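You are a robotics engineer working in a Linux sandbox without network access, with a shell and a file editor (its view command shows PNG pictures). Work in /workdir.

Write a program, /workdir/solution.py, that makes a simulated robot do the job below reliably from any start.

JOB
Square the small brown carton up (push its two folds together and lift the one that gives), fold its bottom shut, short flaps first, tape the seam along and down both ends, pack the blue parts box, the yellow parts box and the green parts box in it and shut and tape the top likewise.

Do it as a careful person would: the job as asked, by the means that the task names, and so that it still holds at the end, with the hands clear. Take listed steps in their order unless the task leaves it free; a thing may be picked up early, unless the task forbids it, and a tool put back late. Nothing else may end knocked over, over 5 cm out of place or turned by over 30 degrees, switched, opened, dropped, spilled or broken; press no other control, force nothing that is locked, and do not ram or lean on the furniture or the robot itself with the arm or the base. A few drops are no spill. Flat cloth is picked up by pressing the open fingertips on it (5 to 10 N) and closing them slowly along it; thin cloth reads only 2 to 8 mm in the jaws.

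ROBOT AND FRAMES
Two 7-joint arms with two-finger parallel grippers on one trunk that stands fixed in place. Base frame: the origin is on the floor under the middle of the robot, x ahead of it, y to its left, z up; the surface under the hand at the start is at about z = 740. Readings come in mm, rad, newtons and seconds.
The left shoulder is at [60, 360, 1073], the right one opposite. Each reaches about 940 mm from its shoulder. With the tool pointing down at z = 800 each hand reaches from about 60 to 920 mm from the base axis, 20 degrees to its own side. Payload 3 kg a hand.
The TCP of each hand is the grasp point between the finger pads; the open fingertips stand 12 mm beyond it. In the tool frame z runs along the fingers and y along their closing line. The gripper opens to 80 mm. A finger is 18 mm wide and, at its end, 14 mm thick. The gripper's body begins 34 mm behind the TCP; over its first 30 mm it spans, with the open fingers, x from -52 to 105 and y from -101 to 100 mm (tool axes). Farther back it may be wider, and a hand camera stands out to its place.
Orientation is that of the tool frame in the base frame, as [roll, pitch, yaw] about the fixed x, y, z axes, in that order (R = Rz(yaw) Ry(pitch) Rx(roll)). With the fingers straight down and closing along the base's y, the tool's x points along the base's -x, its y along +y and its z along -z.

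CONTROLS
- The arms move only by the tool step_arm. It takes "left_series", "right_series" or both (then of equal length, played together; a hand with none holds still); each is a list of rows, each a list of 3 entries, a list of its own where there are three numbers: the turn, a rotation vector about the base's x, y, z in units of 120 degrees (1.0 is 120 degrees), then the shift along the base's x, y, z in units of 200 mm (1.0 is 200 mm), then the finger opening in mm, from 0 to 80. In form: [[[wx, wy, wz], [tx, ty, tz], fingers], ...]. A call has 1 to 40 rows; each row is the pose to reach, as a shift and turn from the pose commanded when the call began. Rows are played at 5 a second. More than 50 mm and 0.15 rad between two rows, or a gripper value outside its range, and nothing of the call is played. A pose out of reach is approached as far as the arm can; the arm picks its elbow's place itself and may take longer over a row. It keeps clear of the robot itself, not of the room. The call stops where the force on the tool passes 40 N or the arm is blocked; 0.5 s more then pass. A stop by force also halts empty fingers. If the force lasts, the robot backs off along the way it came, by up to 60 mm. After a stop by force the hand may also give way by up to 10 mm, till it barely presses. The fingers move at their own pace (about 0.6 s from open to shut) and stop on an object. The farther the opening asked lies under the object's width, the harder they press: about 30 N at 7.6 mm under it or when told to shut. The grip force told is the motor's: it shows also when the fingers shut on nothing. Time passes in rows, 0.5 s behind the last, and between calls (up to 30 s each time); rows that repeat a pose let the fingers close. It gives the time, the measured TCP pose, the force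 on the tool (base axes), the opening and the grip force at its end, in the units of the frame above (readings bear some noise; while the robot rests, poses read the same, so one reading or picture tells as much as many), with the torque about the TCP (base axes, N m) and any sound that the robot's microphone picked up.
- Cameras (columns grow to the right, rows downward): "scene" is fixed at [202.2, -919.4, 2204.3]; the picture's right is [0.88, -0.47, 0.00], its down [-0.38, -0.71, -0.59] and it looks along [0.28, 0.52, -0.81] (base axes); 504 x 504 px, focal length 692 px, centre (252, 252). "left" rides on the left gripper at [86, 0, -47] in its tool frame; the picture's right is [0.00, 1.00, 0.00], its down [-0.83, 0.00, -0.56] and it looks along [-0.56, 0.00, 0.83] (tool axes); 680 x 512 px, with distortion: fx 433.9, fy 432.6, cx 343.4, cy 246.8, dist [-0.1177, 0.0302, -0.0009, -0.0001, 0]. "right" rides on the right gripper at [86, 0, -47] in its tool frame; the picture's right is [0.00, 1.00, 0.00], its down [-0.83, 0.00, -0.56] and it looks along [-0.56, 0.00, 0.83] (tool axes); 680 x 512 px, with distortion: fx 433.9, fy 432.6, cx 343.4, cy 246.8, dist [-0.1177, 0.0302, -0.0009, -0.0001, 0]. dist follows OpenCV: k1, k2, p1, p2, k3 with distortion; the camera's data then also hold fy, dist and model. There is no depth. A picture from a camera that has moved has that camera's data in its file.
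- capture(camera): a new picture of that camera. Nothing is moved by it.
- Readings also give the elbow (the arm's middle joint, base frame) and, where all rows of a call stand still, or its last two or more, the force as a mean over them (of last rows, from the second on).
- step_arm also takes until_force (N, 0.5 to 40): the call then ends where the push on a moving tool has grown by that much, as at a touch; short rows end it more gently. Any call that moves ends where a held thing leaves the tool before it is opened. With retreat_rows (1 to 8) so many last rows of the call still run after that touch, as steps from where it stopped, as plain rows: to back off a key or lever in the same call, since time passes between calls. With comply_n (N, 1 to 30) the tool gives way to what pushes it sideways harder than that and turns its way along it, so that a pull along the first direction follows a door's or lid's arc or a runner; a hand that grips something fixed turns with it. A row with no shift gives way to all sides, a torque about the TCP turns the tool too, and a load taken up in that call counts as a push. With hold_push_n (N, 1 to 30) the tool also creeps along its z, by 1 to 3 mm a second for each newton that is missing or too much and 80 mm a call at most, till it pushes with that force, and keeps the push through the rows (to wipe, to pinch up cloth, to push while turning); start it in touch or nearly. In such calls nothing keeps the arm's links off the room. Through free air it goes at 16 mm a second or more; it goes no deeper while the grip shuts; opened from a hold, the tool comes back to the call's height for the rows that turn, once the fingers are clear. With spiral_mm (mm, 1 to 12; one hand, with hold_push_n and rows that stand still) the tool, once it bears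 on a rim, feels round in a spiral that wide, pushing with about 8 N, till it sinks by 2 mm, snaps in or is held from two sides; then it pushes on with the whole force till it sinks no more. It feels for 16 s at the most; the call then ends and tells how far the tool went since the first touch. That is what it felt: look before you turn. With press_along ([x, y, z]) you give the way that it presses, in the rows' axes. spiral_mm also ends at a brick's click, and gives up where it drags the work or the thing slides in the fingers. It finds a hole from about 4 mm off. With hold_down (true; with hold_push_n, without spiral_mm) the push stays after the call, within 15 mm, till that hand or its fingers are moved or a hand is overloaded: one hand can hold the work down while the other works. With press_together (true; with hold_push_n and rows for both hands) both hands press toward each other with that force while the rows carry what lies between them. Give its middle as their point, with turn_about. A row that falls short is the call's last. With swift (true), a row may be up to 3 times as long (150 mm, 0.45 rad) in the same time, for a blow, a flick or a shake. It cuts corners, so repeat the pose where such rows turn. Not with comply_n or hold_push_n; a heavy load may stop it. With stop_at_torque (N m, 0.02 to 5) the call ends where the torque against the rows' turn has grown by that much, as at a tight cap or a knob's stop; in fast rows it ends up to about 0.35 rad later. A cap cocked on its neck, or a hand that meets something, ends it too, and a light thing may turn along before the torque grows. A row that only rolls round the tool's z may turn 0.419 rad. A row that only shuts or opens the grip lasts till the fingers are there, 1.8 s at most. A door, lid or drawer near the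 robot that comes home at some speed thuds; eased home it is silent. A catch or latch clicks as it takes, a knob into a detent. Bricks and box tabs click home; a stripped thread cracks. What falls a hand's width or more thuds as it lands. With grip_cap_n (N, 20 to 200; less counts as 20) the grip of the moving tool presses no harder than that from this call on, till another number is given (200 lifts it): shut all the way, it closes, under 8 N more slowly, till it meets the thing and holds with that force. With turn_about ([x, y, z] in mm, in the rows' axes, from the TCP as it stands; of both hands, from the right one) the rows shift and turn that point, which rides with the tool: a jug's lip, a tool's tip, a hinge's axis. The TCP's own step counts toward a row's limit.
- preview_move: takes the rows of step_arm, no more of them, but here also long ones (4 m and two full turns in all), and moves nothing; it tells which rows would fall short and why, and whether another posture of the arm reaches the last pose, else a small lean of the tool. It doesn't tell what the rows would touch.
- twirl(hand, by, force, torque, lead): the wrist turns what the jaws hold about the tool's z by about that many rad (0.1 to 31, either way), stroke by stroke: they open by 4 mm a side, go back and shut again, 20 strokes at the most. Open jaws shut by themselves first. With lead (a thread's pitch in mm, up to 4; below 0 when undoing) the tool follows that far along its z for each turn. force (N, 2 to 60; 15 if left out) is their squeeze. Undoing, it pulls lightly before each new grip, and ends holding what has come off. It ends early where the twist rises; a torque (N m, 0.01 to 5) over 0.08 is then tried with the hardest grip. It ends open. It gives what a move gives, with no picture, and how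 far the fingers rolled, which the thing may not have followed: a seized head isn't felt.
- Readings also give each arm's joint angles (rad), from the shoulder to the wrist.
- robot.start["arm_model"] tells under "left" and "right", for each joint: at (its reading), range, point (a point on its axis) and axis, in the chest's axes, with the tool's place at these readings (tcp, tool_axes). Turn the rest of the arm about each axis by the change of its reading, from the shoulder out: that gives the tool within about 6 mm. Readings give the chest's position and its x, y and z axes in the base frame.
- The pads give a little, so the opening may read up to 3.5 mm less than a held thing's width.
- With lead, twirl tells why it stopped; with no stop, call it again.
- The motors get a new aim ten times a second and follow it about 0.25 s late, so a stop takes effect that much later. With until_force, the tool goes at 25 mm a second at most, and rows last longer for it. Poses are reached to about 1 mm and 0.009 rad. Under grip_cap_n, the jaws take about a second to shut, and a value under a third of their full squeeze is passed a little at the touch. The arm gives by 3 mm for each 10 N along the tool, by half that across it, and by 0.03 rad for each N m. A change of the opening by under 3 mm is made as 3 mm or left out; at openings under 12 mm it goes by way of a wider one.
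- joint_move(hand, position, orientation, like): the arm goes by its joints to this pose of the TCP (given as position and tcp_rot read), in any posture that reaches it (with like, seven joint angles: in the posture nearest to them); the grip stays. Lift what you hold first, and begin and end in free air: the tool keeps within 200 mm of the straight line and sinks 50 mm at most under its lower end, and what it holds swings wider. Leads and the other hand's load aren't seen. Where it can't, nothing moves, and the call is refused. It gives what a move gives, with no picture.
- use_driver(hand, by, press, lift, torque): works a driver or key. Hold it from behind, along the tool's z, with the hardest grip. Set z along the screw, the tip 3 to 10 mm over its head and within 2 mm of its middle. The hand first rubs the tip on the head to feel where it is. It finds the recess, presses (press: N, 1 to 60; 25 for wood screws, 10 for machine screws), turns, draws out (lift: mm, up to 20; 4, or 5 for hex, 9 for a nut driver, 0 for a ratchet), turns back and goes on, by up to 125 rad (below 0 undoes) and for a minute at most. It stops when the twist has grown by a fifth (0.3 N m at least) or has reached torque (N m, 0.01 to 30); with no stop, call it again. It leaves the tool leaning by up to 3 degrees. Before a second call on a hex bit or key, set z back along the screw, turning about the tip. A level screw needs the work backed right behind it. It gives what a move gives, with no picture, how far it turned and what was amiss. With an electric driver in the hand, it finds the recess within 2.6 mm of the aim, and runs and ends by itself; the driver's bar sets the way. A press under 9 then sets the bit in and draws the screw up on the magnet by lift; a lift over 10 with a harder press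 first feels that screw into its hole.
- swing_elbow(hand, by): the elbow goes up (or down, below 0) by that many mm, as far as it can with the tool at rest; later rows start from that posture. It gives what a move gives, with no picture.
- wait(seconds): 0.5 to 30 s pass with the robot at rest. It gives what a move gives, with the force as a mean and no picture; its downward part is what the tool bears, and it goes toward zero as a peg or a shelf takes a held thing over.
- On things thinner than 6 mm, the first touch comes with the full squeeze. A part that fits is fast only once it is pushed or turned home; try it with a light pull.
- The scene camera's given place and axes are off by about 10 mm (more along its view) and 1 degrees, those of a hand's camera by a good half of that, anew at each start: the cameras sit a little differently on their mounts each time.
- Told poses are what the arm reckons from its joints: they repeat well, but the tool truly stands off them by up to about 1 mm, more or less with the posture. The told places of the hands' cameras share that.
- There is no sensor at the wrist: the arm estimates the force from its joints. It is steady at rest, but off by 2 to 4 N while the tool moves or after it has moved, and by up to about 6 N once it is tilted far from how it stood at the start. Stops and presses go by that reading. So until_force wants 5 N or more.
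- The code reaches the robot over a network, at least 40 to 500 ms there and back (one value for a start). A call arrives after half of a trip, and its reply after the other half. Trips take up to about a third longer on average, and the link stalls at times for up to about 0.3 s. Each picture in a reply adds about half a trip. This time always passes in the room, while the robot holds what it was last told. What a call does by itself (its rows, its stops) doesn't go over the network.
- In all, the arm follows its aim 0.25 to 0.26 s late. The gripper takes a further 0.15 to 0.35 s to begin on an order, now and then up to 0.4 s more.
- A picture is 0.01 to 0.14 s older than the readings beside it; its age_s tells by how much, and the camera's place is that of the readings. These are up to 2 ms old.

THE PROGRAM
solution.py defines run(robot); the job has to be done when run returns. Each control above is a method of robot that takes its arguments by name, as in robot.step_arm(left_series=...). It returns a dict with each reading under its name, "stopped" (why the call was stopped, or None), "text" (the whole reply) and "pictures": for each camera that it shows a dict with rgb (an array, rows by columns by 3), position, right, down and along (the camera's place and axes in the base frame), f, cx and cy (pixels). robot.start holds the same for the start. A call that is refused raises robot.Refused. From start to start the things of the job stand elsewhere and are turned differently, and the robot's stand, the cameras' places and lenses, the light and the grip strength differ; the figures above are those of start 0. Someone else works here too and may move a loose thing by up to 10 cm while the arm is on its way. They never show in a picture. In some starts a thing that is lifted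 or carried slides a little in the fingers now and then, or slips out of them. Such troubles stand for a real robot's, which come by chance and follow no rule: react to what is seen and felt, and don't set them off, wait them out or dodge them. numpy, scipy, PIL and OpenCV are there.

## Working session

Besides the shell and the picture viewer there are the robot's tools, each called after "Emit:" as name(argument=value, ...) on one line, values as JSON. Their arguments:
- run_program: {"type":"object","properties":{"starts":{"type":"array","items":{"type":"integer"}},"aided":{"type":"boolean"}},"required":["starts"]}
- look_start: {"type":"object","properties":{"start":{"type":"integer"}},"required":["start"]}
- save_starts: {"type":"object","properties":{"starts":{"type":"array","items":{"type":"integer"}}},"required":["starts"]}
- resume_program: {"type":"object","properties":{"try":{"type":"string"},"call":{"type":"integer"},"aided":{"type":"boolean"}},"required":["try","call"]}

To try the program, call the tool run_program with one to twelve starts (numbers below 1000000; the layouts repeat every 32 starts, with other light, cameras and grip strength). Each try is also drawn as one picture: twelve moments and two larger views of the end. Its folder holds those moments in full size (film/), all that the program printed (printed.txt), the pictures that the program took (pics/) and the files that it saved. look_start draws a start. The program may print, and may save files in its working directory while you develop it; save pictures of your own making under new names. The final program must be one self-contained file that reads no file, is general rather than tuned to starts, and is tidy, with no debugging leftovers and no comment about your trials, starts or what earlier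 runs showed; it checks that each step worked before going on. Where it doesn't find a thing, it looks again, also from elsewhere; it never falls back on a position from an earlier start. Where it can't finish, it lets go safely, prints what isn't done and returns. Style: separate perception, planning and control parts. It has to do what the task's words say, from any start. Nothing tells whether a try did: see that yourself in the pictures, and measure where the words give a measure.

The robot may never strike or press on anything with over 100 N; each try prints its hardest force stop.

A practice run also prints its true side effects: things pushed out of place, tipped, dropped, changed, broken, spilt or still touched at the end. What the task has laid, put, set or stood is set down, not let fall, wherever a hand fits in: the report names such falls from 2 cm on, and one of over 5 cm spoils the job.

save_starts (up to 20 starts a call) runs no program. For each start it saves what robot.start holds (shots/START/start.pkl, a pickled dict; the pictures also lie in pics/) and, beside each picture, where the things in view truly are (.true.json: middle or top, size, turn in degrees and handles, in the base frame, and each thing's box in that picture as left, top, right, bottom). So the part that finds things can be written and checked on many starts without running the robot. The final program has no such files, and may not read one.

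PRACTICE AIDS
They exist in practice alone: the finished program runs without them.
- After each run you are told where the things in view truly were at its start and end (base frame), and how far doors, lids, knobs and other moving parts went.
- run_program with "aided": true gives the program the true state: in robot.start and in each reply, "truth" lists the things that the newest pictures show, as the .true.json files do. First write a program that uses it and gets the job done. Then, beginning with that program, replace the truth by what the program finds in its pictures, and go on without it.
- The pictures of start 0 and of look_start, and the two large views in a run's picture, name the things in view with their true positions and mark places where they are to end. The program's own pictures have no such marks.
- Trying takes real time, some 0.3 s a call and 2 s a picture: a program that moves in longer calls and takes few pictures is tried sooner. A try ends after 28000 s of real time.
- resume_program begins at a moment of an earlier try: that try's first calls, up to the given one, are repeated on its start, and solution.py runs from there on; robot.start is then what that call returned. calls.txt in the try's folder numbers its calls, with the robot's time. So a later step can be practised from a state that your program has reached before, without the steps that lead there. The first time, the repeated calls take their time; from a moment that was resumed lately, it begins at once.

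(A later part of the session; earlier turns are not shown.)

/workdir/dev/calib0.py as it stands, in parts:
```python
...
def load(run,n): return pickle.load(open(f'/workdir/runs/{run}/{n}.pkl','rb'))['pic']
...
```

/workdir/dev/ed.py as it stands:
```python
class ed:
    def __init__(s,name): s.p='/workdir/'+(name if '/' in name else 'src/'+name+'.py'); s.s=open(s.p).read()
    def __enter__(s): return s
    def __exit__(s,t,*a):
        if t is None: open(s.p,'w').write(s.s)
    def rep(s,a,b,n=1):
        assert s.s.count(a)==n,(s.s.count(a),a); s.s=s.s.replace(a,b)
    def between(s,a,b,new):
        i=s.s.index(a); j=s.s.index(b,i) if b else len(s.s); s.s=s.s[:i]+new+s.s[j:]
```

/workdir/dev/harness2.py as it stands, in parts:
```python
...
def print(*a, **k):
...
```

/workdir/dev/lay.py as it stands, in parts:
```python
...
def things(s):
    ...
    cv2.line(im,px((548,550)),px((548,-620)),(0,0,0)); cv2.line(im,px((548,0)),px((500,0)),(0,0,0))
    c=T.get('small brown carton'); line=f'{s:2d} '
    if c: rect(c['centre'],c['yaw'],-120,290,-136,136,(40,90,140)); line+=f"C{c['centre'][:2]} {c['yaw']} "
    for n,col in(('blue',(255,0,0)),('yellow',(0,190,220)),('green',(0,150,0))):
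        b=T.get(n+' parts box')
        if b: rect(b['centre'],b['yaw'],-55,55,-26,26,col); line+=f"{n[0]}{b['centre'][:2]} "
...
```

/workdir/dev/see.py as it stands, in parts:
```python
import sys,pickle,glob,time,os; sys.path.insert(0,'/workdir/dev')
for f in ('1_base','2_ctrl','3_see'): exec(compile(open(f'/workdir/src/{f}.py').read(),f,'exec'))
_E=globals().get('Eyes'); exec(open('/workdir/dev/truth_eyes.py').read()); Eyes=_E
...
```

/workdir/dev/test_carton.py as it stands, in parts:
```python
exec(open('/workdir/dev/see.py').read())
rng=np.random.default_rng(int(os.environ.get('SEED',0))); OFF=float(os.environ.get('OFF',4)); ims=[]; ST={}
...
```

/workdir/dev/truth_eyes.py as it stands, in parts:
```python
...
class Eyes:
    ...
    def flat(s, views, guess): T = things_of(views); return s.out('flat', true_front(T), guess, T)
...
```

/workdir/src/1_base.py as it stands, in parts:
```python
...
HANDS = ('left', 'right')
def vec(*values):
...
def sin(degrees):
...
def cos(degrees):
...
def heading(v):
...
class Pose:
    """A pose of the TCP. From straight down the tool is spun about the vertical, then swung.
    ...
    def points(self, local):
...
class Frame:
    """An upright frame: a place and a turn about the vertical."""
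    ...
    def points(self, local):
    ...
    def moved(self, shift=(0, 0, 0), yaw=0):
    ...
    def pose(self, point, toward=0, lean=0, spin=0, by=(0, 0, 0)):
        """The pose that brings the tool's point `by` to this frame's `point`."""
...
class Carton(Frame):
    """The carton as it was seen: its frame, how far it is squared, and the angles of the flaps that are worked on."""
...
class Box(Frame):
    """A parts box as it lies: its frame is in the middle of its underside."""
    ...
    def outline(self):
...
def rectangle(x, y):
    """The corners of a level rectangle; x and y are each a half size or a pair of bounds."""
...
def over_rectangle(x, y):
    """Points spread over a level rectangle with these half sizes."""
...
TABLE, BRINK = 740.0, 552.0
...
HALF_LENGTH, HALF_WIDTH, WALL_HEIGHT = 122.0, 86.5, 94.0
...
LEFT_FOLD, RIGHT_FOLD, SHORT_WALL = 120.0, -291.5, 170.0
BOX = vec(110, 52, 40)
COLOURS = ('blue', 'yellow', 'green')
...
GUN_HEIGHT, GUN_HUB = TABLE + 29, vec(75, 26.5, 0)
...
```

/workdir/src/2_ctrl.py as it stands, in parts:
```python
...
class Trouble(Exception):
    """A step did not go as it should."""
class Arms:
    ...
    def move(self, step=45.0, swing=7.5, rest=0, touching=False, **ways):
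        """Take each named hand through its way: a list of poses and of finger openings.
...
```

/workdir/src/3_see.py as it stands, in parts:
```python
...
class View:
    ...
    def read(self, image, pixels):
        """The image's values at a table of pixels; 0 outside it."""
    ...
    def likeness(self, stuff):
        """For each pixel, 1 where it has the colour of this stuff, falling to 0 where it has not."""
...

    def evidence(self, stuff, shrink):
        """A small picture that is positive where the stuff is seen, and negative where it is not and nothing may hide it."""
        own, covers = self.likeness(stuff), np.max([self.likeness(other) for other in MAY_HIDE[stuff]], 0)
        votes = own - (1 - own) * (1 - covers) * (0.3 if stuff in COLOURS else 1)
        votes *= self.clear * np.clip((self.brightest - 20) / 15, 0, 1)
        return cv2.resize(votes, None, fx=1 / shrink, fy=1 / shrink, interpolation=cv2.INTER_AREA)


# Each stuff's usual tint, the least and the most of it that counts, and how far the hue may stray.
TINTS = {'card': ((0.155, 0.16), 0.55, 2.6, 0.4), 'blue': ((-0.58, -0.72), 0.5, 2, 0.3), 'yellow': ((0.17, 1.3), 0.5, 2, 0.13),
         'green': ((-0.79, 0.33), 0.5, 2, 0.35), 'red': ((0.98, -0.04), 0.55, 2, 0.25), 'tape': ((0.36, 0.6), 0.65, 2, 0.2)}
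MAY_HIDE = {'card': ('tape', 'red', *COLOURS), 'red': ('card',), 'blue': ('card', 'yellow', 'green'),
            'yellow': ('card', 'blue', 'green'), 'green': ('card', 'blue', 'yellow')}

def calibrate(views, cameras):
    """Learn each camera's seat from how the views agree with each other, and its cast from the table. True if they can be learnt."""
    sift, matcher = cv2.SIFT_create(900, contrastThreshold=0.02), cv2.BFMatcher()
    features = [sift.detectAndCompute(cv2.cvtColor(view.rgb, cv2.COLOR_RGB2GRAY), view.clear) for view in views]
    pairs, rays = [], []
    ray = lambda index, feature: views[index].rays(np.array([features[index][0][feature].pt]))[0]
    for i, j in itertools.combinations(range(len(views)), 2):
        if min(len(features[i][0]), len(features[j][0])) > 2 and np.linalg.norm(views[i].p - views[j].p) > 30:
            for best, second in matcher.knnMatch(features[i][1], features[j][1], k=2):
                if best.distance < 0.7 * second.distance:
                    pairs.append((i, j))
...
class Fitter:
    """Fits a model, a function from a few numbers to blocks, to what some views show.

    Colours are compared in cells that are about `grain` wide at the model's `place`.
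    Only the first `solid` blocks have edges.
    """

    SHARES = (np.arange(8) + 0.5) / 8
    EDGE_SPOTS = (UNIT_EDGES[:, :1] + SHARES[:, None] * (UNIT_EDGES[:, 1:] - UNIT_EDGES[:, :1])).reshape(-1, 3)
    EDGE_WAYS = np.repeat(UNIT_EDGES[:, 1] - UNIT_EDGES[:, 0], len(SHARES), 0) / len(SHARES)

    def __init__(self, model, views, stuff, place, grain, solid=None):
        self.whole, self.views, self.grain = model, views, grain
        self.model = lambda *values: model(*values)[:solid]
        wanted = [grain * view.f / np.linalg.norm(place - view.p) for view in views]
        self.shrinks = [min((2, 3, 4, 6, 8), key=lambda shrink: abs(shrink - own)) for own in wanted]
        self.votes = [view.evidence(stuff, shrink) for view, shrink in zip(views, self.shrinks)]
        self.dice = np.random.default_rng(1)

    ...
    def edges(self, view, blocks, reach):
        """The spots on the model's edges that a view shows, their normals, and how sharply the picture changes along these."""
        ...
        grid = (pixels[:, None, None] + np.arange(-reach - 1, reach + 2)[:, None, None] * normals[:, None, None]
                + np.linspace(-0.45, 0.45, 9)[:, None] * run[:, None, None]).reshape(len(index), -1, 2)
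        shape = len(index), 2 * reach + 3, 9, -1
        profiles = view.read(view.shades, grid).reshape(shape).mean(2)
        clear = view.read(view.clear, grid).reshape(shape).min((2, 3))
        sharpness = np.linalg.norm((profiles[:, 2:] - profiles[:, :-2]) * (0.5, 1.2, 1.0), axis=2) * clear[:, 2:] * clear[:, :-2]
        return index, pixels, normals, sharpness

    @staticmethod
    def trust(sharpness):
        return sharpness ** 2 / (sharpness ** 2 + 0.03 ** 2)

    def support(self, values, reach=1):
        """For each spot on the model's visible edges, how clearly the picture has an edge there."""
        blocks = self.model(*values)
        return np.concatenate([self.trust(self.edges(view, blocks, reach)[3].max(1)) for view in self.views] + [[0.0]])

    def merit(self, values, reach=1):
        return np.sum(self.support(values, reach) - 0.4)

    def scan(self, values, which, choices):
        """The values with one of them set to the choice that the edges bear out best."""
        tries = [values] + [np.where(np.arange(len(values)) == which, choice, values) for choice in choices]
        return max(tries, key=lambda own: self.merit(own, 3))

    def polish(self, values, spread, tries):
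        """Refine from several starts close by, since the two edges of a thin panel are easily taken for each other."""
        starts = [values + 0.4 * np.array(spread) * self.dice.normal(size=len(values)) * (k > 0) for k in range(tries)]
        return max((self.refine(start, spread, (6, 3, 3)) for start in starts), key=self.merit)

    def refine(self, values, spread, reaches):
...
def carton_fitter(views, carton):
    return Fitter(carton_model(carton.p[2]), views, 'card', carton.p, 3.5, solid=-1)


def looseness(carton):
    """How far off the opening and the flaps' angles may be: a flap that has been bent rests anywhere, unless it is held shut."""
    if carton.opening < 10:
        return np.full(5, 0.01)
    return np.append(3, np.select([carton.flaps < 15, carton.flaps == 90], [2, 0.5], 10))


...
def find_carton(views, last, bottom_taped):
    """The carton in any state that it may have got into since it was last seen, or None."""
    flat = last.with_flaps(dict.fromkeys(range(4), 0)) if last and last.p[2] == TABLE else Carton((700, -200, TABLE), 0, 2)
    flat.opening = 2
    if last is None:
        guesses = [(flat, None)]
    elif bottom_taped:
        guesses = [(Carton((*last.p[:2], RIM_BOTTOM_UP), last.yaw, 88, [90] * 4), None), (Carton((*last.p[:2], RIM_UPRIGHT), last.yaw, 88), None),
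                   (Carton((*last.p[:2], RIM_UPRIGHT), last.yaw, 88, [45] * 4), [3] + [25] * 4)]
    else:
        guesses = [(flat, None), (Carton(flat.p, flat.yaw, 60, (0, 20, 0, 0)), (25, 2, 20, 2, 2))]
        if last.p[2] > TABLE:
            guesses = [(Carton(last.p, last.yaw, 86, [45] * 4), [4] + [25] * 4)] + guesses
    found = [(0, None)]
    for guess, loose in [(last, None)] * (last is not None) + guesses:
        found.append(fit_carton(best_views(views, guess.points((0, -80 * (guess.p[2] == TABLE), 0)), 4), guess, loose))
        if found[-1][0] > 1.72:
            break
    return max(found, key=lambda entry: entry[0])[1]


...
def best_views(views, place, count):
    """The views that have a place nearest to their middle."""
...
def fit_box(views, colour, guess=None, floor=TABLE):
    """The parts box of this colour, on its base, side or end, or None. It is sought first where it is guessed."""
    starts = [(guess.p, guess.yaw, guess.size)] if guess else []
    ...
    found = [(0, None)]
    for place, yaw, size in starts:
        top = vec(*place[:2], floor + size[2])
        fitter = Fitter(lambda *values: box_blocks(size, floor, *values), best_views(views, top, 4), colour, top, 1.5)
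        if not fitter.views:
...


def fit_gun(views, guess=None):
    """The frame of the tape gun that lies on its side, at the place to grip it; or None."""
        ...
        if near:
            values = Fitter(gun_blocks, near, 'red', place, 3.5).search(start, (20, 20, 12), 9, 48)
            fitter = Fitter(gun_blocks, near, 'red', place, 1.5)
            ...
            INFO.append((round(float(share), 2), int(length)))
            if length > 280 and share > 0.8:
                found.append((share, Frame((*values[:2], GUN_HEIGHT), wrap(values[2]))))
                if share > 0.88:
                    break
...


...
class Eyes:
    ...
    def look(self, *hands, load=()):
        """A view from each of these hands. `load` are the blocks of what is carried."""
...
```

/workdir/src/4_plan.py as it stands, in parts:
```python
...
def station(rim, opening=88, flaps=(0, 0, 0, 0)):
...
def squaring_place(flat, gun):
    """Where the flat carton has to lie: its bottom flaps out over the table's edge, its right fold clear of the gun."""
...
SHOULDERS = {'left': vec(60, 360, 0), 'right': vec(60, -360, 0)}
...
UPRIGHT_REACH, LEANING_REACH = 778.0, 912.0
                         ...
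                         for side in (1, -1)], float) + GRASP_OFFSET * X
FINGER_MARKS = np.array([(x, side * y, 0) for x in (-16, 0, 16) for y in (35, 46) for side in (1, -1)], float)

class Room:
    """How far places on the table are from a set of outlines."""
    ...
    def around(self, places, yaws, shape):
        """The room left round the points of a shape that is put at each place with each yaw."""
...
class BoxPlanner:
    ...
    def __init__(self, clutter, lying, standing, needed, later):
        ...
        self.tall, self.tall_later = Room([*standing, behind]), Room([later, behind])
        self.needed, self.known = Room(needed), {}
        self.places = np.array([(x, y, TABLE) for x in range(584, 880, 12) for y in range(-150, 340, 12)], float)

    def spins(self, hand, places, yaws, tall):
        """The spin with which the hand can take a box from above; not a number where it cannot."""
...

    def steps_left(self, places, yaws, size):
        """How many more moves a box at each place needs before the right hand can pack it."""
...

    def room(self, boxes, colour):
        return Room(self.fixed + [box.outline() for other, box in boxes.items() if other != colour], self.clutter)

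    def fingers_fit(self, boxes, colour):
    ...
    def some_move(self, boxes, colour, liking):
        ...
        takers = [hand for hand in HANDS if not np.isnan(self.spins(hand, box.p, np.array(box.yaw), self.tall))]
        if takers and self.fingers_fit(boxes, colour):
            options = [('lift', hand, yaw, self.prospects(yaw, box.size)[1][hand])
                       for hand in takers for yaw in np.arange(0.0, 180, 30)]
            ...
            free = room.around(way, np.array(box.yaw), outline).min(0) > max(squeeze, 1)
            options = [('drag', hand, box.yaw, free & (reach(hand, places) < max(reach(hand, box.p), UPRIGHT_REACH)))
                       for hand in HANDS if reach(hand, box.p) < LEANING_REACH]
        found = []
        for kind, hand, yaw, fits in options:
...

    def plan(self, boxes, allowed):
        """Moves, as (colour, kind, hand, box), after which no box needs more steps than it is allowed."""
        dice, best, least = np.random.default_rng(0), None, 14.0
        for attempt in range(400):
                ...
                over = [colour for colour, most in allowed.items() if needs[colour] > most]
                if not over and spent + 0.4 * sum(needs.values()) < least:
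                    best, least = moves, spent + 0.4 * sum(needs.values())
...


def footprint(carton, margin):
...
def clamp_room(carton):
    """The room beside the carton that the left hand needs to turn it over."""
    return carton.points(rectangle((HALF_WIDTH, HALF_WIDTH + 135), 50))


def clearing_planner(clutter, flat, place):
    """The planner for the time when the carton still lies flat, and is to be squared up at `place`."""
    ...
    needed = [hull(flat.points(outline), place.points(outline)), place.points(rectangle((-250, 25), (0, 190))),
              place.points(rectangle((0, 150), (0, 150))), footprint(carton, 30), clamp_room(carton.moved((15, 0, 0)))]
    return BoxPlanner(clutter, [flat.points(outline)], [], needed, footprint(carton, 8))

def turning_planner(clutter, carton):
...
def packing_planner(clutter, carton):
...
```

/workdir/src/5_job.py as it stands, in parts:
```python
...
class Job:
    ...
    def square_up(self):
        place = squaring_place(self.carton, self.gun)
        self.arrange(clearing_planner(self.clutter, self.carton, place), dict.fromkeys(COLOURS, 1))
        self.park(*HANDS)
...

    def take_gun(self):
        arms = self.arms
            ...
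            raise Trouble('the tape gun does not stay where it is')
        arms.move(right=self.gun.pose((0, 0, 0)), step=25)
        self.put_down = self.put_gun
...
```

View /tmp/m.png

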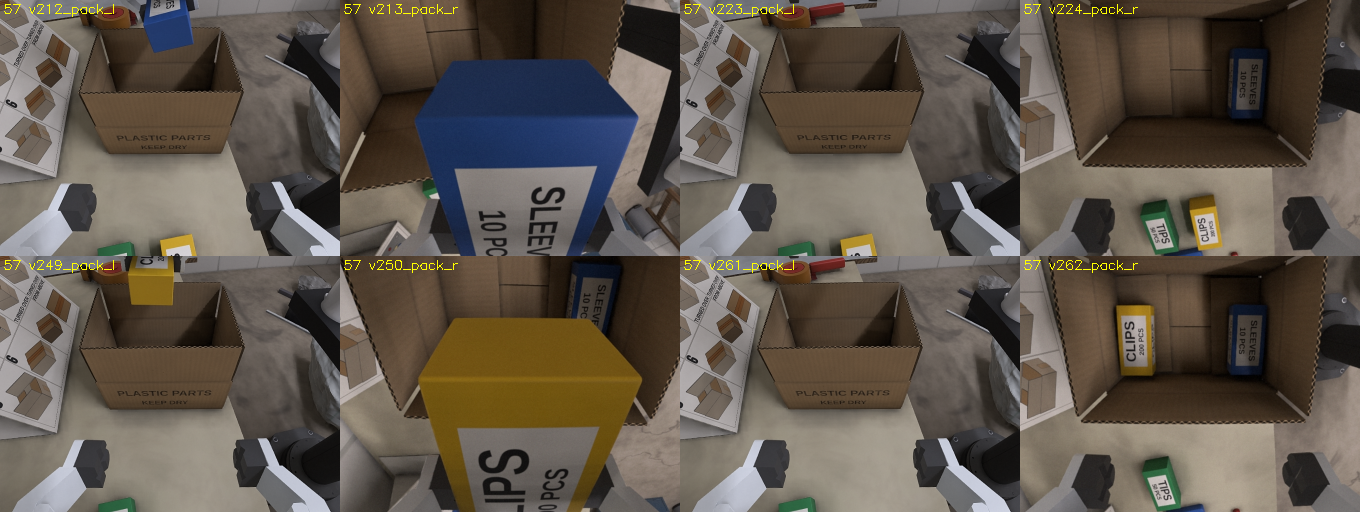

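```bash
cd /workdir; cat > /tmp/e.py <<'E'
exec(open('/workdir/dev/ed.py').read())
with ed('3_see') as f:
    f.between("    def evidence(","\n\n# Each stuff's",'''    def evidence(self, stuff, hiders, shrink):
        """A small picture that is positive where the stuff is seen, and negative where neither it nor what may hide it is."""
        own, covers = self.likeness(stuff), np.max([self.likeness(other) for other in hiders], 0)
        votes = own - (1 - own) * (1 - covers) * (0.3 if stuff in COLOURS else 1)
        votes *= self.clear * np.clip((self.brightest - 12) / 15, 0, 1)
        return cv2.resize(votes, None, fx=1 / shrink, fy=1 / shrink, interpolation=cv2.INTER_AREA)
''')
    f.between("MAY_HIDE = {","\n\ndef calibrate(","")
    f.rep("""    Only the first `solid` blocks have edges.
""","""    `stuffs` are its own and those that may hide it. Only its first `solid` blocks have edges.
""")
    f.rep("def __init__(self, model, views, stuff, place, grain, solid=None):","def __init__(self, model, views, stuffs, place, grain, solid=None):")
    f.rep("view.evidence(stuff, shrink) for","view.evidence(stuffs[0], stuffs[1:], shrink) for")
    f.rep("views, 'card', carton.p","views, ('card', 'tape', 'red', *COLOURS), carton.p")
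    f.rep("near, 'red', place","near, ('red', 'card'), place",2)
    f.rep("best_views(views, top, 4), colour, top, 1.5)","best_views(views, top, 4), stuffs, top, 1.5)")
    f.rep("""    found = [(0, None)]
    for place, yaw, size in starts:""","""    stuffs, found = [colour, *(set(COLOURS) - {colour})] + ['card'] * (floor == TABLE), [(0, None)]
    for place, yaw, size in starts:""")
    f.rep("np.select([carton.flaps < 15, carton.flaps == 90], [2, 0.5], 10)","np.select([carton.flaps < 15, carton.flaps == 90], [2, 0.01], 10)")
    f.rep("if length > 280 and share > 0.8:","if length > 180 and share > 0.8:")
    f.rep("                if share > 0.88:","                if share > 0.88 and (length > 350 or start is starts[0] and guess):")
with ed('4_plan') as f:
    f.rep("""        self.needed, self.known = Room(needed), {}
""","""        self.upright, self.upright_later = Room(standing), Room([later])
        self.needed, self.known = Room(needed), {}
""")
    f.between("    def steps_left(","    def room(",'''    @staticmethod
    def reaches(hand, places, upright):
        """Whether the hand, leaning away from its shoulder, gets on top of a box at each place."""
        out = places - SHOULDERS[hand]
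        return (np.hypot(out[..., 0], out[..., 1]) < LEANING_REACH) & (upright.around(places, heading(out), LEANING_OUTLINE) > 8)

    def steps_left(self, places, yaws, size):
        """How many more moves a box at each place needs before the right hand can pack it; over 2 if it cannot stay there."""
        can = lambda hand, tall: ~np.isnan(self.spins(hand, places, yaws, tall))
        aside = self.needed.around(places, yaws, over_rectangle(*size[:2] / 2)) > 4
        return np.select([aside & can('right', self.tall_later), aside & can('left', self.tall_later),
                          aside & self.reaches('left', places, self.upright_later),
                          can('left', self.tall) | can('right', self.tall)], [0, 1, 2, 3], 4)

''')
    f.rep("""            options = [('drag', hand, box.yaw, free & (reach(hand, places) < max(reach(hand, box.p), UPRIGHT_REACH)))
                       for hand in HANDS if reach(hand, box.p) < LEANING_REACH]
""","""            options += [('drag', hand, box.yaw, free & (reach(hand, places) < max(reach(hand, box.p), 860)) & self.reaches(hand, places, self.upright))
                        for hand in HANDS if self.reaches(hand, box.p, self.upright)]
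""")
    f.rep("""        if takers and self.fingers_fit(boxes, colour):
            options = [""","""        options = []
        if takers and self.fingers_fit(boxes, colour):
            options += [""")
    f.rep("FINGER_MARKS = ","LEANING_OUTLINE = np.array([(x, y, 0) for x in (-220, -140, -60, 20) for y in (-102, 0, 102)], float)\nFINGER_MARKS = ")
    f.rep("0.4 * sum(needs.values())","0.9 * sum(needs.values())",2)
    f.rep("None, 14.0","None, 18.0")
    f.rep("rectangle((HALF_WIDTH, HALF_WIDTH + 135), 50)","rectangle((HALF_WIDTH + 35, HALF_WIDTH + 112), 36)")
    f.rep("clamp_room(carton.moved((15, 0, 0)))]","clamp_room(carton.moved((-5, -14, 0)))]")
with ed('5_job') as f:
    f.rep("dict.fromkeys(COLOURS, 1)","dict.fromkeys(COLOURS, 2)",2)
    f.between("    def take_gun(","        arms.move(right=self.gun.pose((0, 0, 0))",'''    def see_gun(self):
        """Look at the tape gun again. True if it lies where it was taken to be."""
        gun = self.gun
        found = fit_gun(self.eyes.look('right'), gun)
        if found is None:
            self.arms.move(right=gun.pose((-30, 0, 280)))
            found = fit_gun(self.eyes.look('right'), gun)
        if found is None:
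            raise Trouble('the tape gun is not where it was')
        self.gun = found
        return np.linalg.norm(found.p - gun.p) < 8

    def take_gun(self):
        arms = self.arms
        arms.move(right=[Pose((600, -430, 1080), spin=-20), 60])
        for _ in range(4):
            arms.move(right=[arms.aim['right'] + max(GUN_HEIGHT + 170 - arms.aim['right'].p[2], 0) * Z, self.gun.pose((0, 0, 170))])
            if self.see_gun():
                gun = self.gun
                arms.move(right=gun.pose((0, 0, 45)), step=35)
                if self.see_gun():
                    self.gun = gun
                    break
        else:
            raise Trouble('the tape gun does not stay where it is')
''')
E
python3 /tmp/e.py; cat > dev/plantest.py <<'E'
import sys,time,pickle; sys.path.insert(0,'/workdir/dev')
for f in ('1_base','2_ctrl','4_plan'): exec(compile(open(f'/workdir/src/{f}.py').read(),f,'exec'))
from lay import things
G=pickle.load(open('/workdir/dev/guns.pkl','rb'))
S=0.42; W,H=400,225; im=np.full((H*8,W*4,3),255,np.uint8); COL=dict(blue=(255,0,0),yellow=(0,190,220),green=(0,150,0))
seed=int(sys.argv[1]); rng=np.random.default_rng(seed); L=list(map(int,sys.argv[2:])) or range(32)
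for s in L:
    T=things(s); o=np.array([(s%4)*W,(s//4)*H]); px=lambda p:(o+np.array([(480-p[1])*S,(1030-p[0])*S])).astype(int)
    poly=lambda P,col,t=1:cv2.polylines(im,[np.array([px(p) for p in P])],True,col,t)
    c=T['small brown carton']; flat=Carton((*c['centre'][:2],740),c['yaw']+90,2); gun=Frame((G[s][0]-10,G[s][1],769),G[s][2] if abs(G[s][2])<40 else 5)
    boxes={k:Box((*T[k+' parts box']['centre'][:2],740),T[k+' parts box']['yaw'],BOX) for k in COLOURS}
    sh=380-T.get('red button',{'centre':[0,380]})['centre'][1]
    outl=[Frame((x,y-sh,0),a).points(rectangle(u,v)) for x,y,a,u,v in ((640,380,0,14,14),(765,360,5,56,25),(633,459,0,14,20),(699,465,0,11,15),(695,545,0,7,9),(620,555,0,14,14),(791,517,0,40,88))]+[rectangle((925,1100),900)]
    clutter=Room(outl).distance==0
    for P in outl[:-1]: poly(P,(100,100,100))
    if seed:
        k=rng.choice(COLOURS); free=Room([b.outline() for n,b in boxes.items() if n!=k]+[flat.points(rectangle(138,(RIGHT_FOLD,LEFT_FOLD))),rectangle((0,540),900)],clutter)
        for _ in range(50):
            a=rng.uniform(0,360); b=Box(boxes[k].p+rng.uniform(60,100)*vec(cos(a),sin(a),0),boxes[k].yaw,BOX)
            if free.around(b.p,np.array(b.yaw),over_rectangle(55,26))>12 and b.p[0]<870: boxes[k]=b; break
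    place=squaring_place(flat,gun)
    poly(place.points(rectangle(138,(0,120))),(40,90,140)); poly(footprint(station(0),0),(255,180,255)); cv2.rectangle(im,o,o+(W,H),(0,0,0))
    for k,b in boxes.items(): poly(b.outline(),COL[k])
    t=time.time(); line=f'{s:2d} y{place.p[1]:.0f} '
    def do(planner,allowed,thick):
        global line
        for n in range(6):
            plan=planner.plan(boxes,allowed)
            if not plan: return
            for k,kind,hand,b in plan:
                line+=f'{k[0]}:{kind[0]}{hand[0]} '
                b=Box(b.p+np.r_[rng.normal(0,1.5,2),0],b.yaw+rng.normal(0,2 if kind=='drag' else 1),b.size)
                cv2.line(im,px(boxes[k].p),px(b.p),COL[k]); boxes[k]=b
                if thick: poly(b.outline(),COL[k],2)
            line+='. '
        line+='LOOP '
    try:
        do(clearing_planner(clutter,flat,place),dict.fromkeys(COLOURS,2),True); line+='| '
        do(turning_planner(clutter,Frame((680,-220,923),76)),dict.fromkeys(COLOURS,2),True); line+='| '
        for k in COLOURS: do(packing_planner(clutter,station(0)),{k:0},False); del boxes[k]; line+='/ '
    except Trouble as e: line+='FAIL'
    print(line,f'{time.time()-t:.0f}s',flush=True); cv2.putText(im,str(s),o+(3,14),0,.5,(0,0,0))
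cv2.imwrite(f'/tmp/p{seed}.png',im)
E
python3 dev/plantest.py 1 > /tmp/o1 2>&1 & python3 dev/plantest.py 0; wait; grep -c . /tmp/o1; grep "FAIL\|LOOP\|rror" /tmp/o1
```

```text
 0 y-100 y:ll . | | g:dl b:ll . / y:ll . / /  2s
 1 y-100 y:ll b:ll . | | / g:dl y:ll . / /  3s
 2 y-100 | | b:ll . / y:ll . / g:dl . /  1s
 3 y-165 y:ll . | | / y:ll . / FAIL 59s
 4 y-100 b:ll . | | / y:ll . / FAIL 59s
 5 y-60 y:ll b:ll . | | b:ll . / y:ll . / FAIL 63s
 6 y-80 | | b:ll . / y:ll . / g:dl . /  1s
 7 y-200 b:ll . | | / g:dl y:ll . / /  2s
 8 y-170 y:ll . | | / / g:dl . /  1s
 9 y-230 b:dl g:ll y:dr . | | / g:ll y:dl . / /  6s
10 y-80 g:dl . | | FAIL 71s
11 y-210 g:ll . | | b:ll . / y:dl . / /  2s
12 y-150 b:ll . | | / y:ll . / g:dl . /  1s
13 y-250 FAIL 74s
14 y-230 y:ll g:dl b:ll . | | / / g:ll . /  3s
15 y-100 y:ll . | | / y:ll . / g:dl . /  1s
16 y-250 y:dl . | | / y:ll . / g:dl . /  2s
17 y-70 | | b:dl . / g:dl y:ll . / /  1s
18 y-150 | | / g:dl y:ll . / /  1s
19 y-280 b:dl g:dl y:lr . | | / y:ll . / g:dl . /  4s
20 y-120 y:ll . | | b:ll . / y:ll . / g:dl . /  2s
21 y-160 | | b:dl . / g:dl y:ll . / /  1s
22 y-180 b:ll . | | b:ll . / / g:dl . /  2s
23 y-210 b:ll . | g:dl . | / / g:ll . /  2s
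24 y-50 y:ll b:ll . | | g:dl b:ll . / y:ll . / /  3s
25 y-220 b:ll y:ll . | | / / g:ll . /  2s
26 y-120 y:ll . | | b:ll . / / FAIL 64s
27 y-210 y:ll . | | / / g:ll . /  1s
28 y-220 y:dl b:ll . | | / / g:dl . /  2s
29 y-150 | | / y:ll . / g:dl . /  1s
30 y-130 g:lr b:ll . | | b:ll . / y:ll . / /  3s
31 y-170 b:ll . | | / g:dl y:ll . / /  2s
32
 5 y-60 y:ll b:ll . | | b:ll . / y:ll . / FAIL 61s
10 y-80 | | FAIL 70s
13 y-250 FAIL 73s
24 y-50 FAIL 80s
```

```bash
cd /workdir; wc -l src/* dev/*; cat src/1_base.py src/2_ctrl.py
```

```text
    193 src/1_base.py
    111 src/2_ctrl.py
    540 src/3_see.py
    366 src/4_plan.py
    550 src/5_job.py
      1 dev/ALL
    130 dev/base.py
     54 dev/calib0.py
     27 dev/col.py
      3 dev/crop.py
     17 dev/dry.py
     23 dev/e1.py
     19 dev/e2.py
     23 dev/e3.py
     18 dev/e4.py
     24 dev/e5.py
     16 dev/e6.py
     29 dev/e7.py
      9 dev/ed.py
     45 dev/fake.py
     33 dev/flaps.py
      6 dev/guns.pkl
     54 dev/harness.py
    122 dev/harness2.py
     48 dev/kin.py
     26 dev/lay.py
      5 dev/mk.sh
      5 dev/mk2.sh
     13 dev/mont.py
     43 dev/plantest.py
     36 dev/see.py
      8 dev/show.py
      0 dev/src_ctx5
      0 dev/src_ctx6
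     34 dev/test_carton.py
     31 dev/test_things.py
     20 dev/trk.py
     37 dev/truth.py
     59 dev/truth_eyes.py
     70 dev/x1.py
     12 dev/x2.py
      9 dev/x3.py
   2869 total
"""Square up a flat carton, close and tape its bottom, pack three boxes, close and tape its top.

Lengths are in mm, angles in degrees and forces in N, in the robot's base frame unless noted.
The parts of this file: geometry, known shapes, control, perception, planning, the job.
"""
import itertools

import cv2
import numpy as np
from scipy.optimize import least_squares
from scipy.spatial.transform import Rotation

# ======================================================================================
# Geometry
# ======================================================================================

X, Y, Z = np.eye(3)
HANDS = ('left', 'right')


def vec(*values):
    return np.array(values, float)


def unit(v):
    return v / np.linalg.norm(v, axis=-1, keepdims=True)


def sin(degrees):
    return np.sin(np.radians(degrees))


def cos(degrees):
    return np.cos(np.radians(degrees))


def wrap(degrees, period=360):
    return (degrees + period / 2) % period - period / 2


def heading(v):
    return np.degrees(np.arctan2(v[..., 1], v[..., 0]))


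def turn(rotvec):
    """The rotation matrix of a rotation vector given in degrees."""
    return Rotation.from_rotvec(rotvec, degrees=True).as_matrix()


def rotvec_of(matrix):
    return Rotation.from_matrix(matrix).as_rotvec(degrees=True)


TOOL_DOWN = np.diag([-1.0, 1.0, -1.0])


class Pose:
    """A pose of the TCP. From straight down the tool is spun about the vertical, then swung.

    The spin is not wrapped, so that it also says which way round the wrist has to go.
    """

    def __init__(self, p, swing=(0, 0), spin=0):
        self.p, self.swing, self.spin = np.array(p, float), np.array(swing, float), float(spin)
        self.R = turn([*self.swing, 0]) @ turn(self.spin * Z) @ TOOL_DOWN

    @classmethod
    def leaning(cls, p, toward, lean, spin):
        """The fingers point `lean` degrees off straight down, toward the heading `toward`."""
        return cls(p, lean * vec(sin(toward), -cos(toward)), spin)

    @classmethod
    def from_matrix(cls, p, R, spin_near):
        z = R[:, 2]
        bare = cls.leaning(p, heading(z), np.degrees(np.arccos(np.clip(-z[2], -1, 1))), 0)
        spin = heading((TOOL_DOWN @ bare.R.T @ R @ TOOL_DOWN)[:, 0])
        return cls(p, bare.swing, spin_near + wrap(spin - spin_near))

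    def __add__(self, shift):
        return Pose(self.p + shift, self.swing, self.spin)

    def blend(self, other, share):
        return Pose(self.p + share * (other.p - self.p), self.swing + share * (other.swing - self.swing),
                    self.spin + share * (other.spin - self.spin))

    def points(self, local):
        return self.p + np.asarray(local, float) @ self.R.T


class Frame:
    """An upright frame: a place and a turn about the vertical."""

    def __init__(self, p, yaw):
        self.p, self.yaw = np.array(p, float), float(yaw)
        self.R = turn(self.yaw * Z)

    def points(self, local):
        return self.p + np.asarray(local, float) @ self.R.T

    def local(self, points):
        return (np.asarray(points, float) - self.p) @ self.R

    def moved(self, shift=(0, 0, 0), yaw=0):
        return Frame(self.points(shift), self.yaw + yaw)

    def pose(self, point, toward=0, lean=0, spin=0, by=(0, 0, 0)):
        """The pose that brings the tool's point `by` to this frame's `point`."""
        pose = Pose.leaning(self.points(point), toward + self.yaw, lean, spin + self.yaw)
        return pose + -pose.R @ np.asarray(by, float)


class Carton(Frame):
    """The carton as it was seen: its frame, how far it is squared, and the angles of the flaps that are worked on."""

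    def __init__(self, p, yaw, opening, flaps=(0, 0, 0, 0)):
        super().__init__(p, yaw)
        self.opening, self.flaps = opening, np.array(flaps, float)

    def with_flaps(self, angles):
        """The carton with other angles of some flaps, given by their index."""
        return Carton(self.p, self.yaw, self.opening, [angles.get(index, now) for index, now in enumerate(self.flaps)])


class Box(Frame):
    """A parts box as it lies: its frame is in the middle of its underside."""

    def __init__(self, p, yaw, size):
        super().__init__(p, yaw)
        self.size = size

    def outline(self):
        return self.points(rectangle(self.size[0] / 2, self.size[1] / 2))


def rectangle(x, y):
    """The corners of a level rectangle; x and y are each a half size or a pair of bounds."""
    (x0, x1), (y0, y1) = [v if np.ndim(v) else (-v, v) for v in (x, y)]
    return np.array([(x0, y0, 0), (x1, y0, 0), (x1, y1, 0), (x0, y1, 0)], float)


def hull(*outlines):
    points = np.vstack(outlines)
    return points[cv2.convexHull(points[:, :2].astype(np.float32), returnPoints=False)[:, 0]]


def over_rectangle(x, y):
    """Points spread over a level rectangle with these half sizes."""
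    return np.array([(a, b, 0) for a in np.linspace(-x, x, 7) for b in np.linspace(-y, y, 4)])


# ======================================================================================
# Known shapes
# ======================================================================================

TABLE, BRINK = 740.0, 552.0

# The carton. Squared, its frame has x across the seam, y along it and z up, with the origin
# between the hinges of the two upper short flaps.
HALF_LENGTH, HALF_WIDTH, WALL_HEIGHT = 122.0, 86.5, 94.0
FLAP, LONG_HINGE, CARD = 85.0, 4.0, 3.3
RIM_BOTTOM_UP = TABLE + FLAP + LONG_HINGE + WALL_HEIGHT
RIM_UPRIGHT = TABLE + LONG_HINGE + CARD / 2 + WALL_HEIGHT
# Its flaps are numbered: the long ones by the side of x that they are on, the short ones by the end of y.
LONG_FLAP, SHORT_FLAP = {-1: 0, 1: 2}, {1: 1, -1: 3}
FLAP_NOTCH, FLAP_REACH = 3.3, 85.5
# Flat or lying, its frame is on the table under the lower wall, with x along the tube.
LEFT_FOLD, RIGHT_FOLD, SHORT_WALL = 120.0, -291.5, 170.0

BOX = vec(110, 52, 40)
COLOURS = ('blue', 'yellow', 'green')

# The tape gun as it lies on its side. Its frame is at the place to grip it, with x along the handle.
GUN_HEIGHT, GUN_HUB = TABLE + 29, vec(75, 26.5, 0)

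# Points of the hand and of the held tape gun, in the tool frame.
TIP = vec(0, 0, 12)
TIP_CAMERA_SIDE, TIP_FAR_SIDE = vec(9, 0, 12), vec(-9, 0, 12)
ROLLER = vec(-178, -33, 0)

# The map of what lies on the table.
MAP_ORIGIN, MAP_CELL, MAP_SHAPE = vec(480, -420), 2.0, (280, 450)


def map_cells(points):
    return np.round((points[..., :2] - MAP_ORIGIN) / MAP_CELL).astype(int)


def map_distances(outlines, taken=None):
    """For each cell of the map, how far it is from these outlines and from the cells that are taken."""
    free = np.ones(MAP_SHAPE, np.uint8) if taken is None else (~taken).astype(np.uint8)
    for outline in outlines:
        cv2.fillConvexPoly(free, map_cells(outline)[:, ::-1].astype(np.int32), 0)
    return MAP_CELL * np.minimum(cv2.distanceTransform(free, cv2.DIST_L2, 3), 100)


# ======================================================================================
# Control
# ======================================================================================

class Trouble(Exception):
    """A step did not go as it should."""


class Arms:
    """Moves the two hands along poses and keeps the newest readings."""

    def __init__(self, robot):
        self.robot = robot
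        self.reading = robot.start
        self.aim = {hand: self.measured(hand, 0) for hand in HANDS}
        self.opening = {hand: 80.0 for hand in HANDS}
        self.sounds = ''

    def measured(self, hand, spin_near=None):
        R = Rotation.from_euler('xyz', self.reading[hand + '_tcp_rot']).as_matrix()
        spin_near = self.aim[hand].spin if spin_near is None else spin_near
        return Pose.from_matrix(self.reading[hand + '_position'], R, spin_near)

    def force(self, hand):
        return np.array(self.reading[hand + '_contact_force'], float)

    def gap(self, hand):
        return self.reading[hand + '_finger_gap']

    def joints(self, hand):
        return np.array(self.reading[hand + '_joint angles'], float)

    def lag(self, hand):
        """How far what the hand presses on keeps it from its aim."""
        return self.measured(hand).p - self.aim[hand].p

    def move(self, step=45.0, swing=7.5, rest=0, touching=False, **ways):
        """Take each named hand through its way: a list of poses and of finger openings.

        An opening holds from the pose before it on. `step` and `swing` limit a row, `rest`
        adds rows at the end. Unless `touching`, the hands are taken to end in free air.
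        """
        options = {key: ways.pop(key) for key in list(ways) if key not in HANDS}
        rows = {hand: self._rows(hand, way, step, swing) for hand, way in ways.items()}
        count = max(map(len, rows.values())) + rest
        rows = {hand: own + own[-1:] * (count - len(own)) for hand, own in rows.items()}
        for first in range(0, count, 40):
            if self._play({hand: own[first:first + 40] for hand, own in rows.items()}, options):
                return True
        if not touching:
            self.aim.update({hand: self.measured(hand) for hand in rows})
        return False

    def grip(self, hand, opening):
        self.move(**{hand: [opening]}, rest=4, touching=True)
        return self.gap(hand)

    def take_posture(self, hand, joints):
        """Let the arm take the posture nearest to these joint angles, with the hand where it is."""
        if np.abs(self.joints(hand) - joints).max() > 0.15:
            try:
                self.reading = self.robot.joint_move(hand=hand, position=list(self.reading[hand + '_position']),
                                                     orientation=list(self.reading[hand + '_tcp_rot']), like=list(joints))
            except self.robot.Refused:
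                return
            self.aim[hand] = self.measured(hand)

    def _rows(self, hand, way, step, swing):
        pose, opening, rows = self.aim[hand], self.opening[hand], []
        for item in way if isinstance(way, list) else [way]:
            if isinstance(item, Pose):
                count = int(np.ceil(max(np.linalg.norm(item.p - pose.p) / step, self._sweep(pose, item) / swing, 1e-6)))
                rows += [(pose.blend(item, (k + 1) / count), opening) for k in range(count)]
                pose = item
            else:
                opening = float(item)
        if not rows or rows[-1][1] != opening:
            rows.append((pose, opening))
        return rows

    @staticmethod
    def _sweep(start, end):
        """The fastest rate of turning on the way from one pose to another, per whole way."""
        turns = [start.blend(end, share).R for share in np.linspace(0, 1, 7)]
        return 6 * max(np.linalg.norm(rotvec_of(b @ a.T)) for a, b in zip(turns, turns[1:]))

    def _play(self, rows, options):
        """Play one call. True if it ended at a touch that was asked for."""
        series = {hand + '_series': [[(rotvec_of(pose.R @ self.aim[hand].R.T) / 120).tolist(),
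                                      ((pose.p - self.aim[hand].p) / 200).tolist(), opening]
                                     for pose, opening in own] for hand, own in rows.items()}
        try:
            self.reading = self.robot.step_arm(**series, **options)
        except self.robot.Refused as refusal:
            raise Trouble(f'a move was refused ({refusal})') from refusal
        self.sounds += str(self.reading.get('heard') or '')
        short = [key for key in self.reading if 'out of reach' in key]
        halted = self.reading['stopped'] or (short and f'{short[0]}: {self.reading[short[0]]}')
        for hand, own in rows.items():
            pose, self.opening[hand] = own[-1]
            if halted:
                here = self.measured(hand)
                nearest = min([self.aim[hand]] + [row[0] for row in own], key=lambda row: np.linalg.norm(
                    row.p - here.p) + 3 * np.linalg.norm(rotvec_of(row.R @ here.R.T)))
                pose = self.measured(hand, nearest.spin)
            self.aim[hand] = pose
        if halted and (short or 'until_force' not in options):
            raise Trouble(f'a move was halted ({str(halted)[:160]})')
        return bool(halted)wc: dev/src_ctx5: Is a directory
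wc: dev/src_ctx6: Is a directory
```

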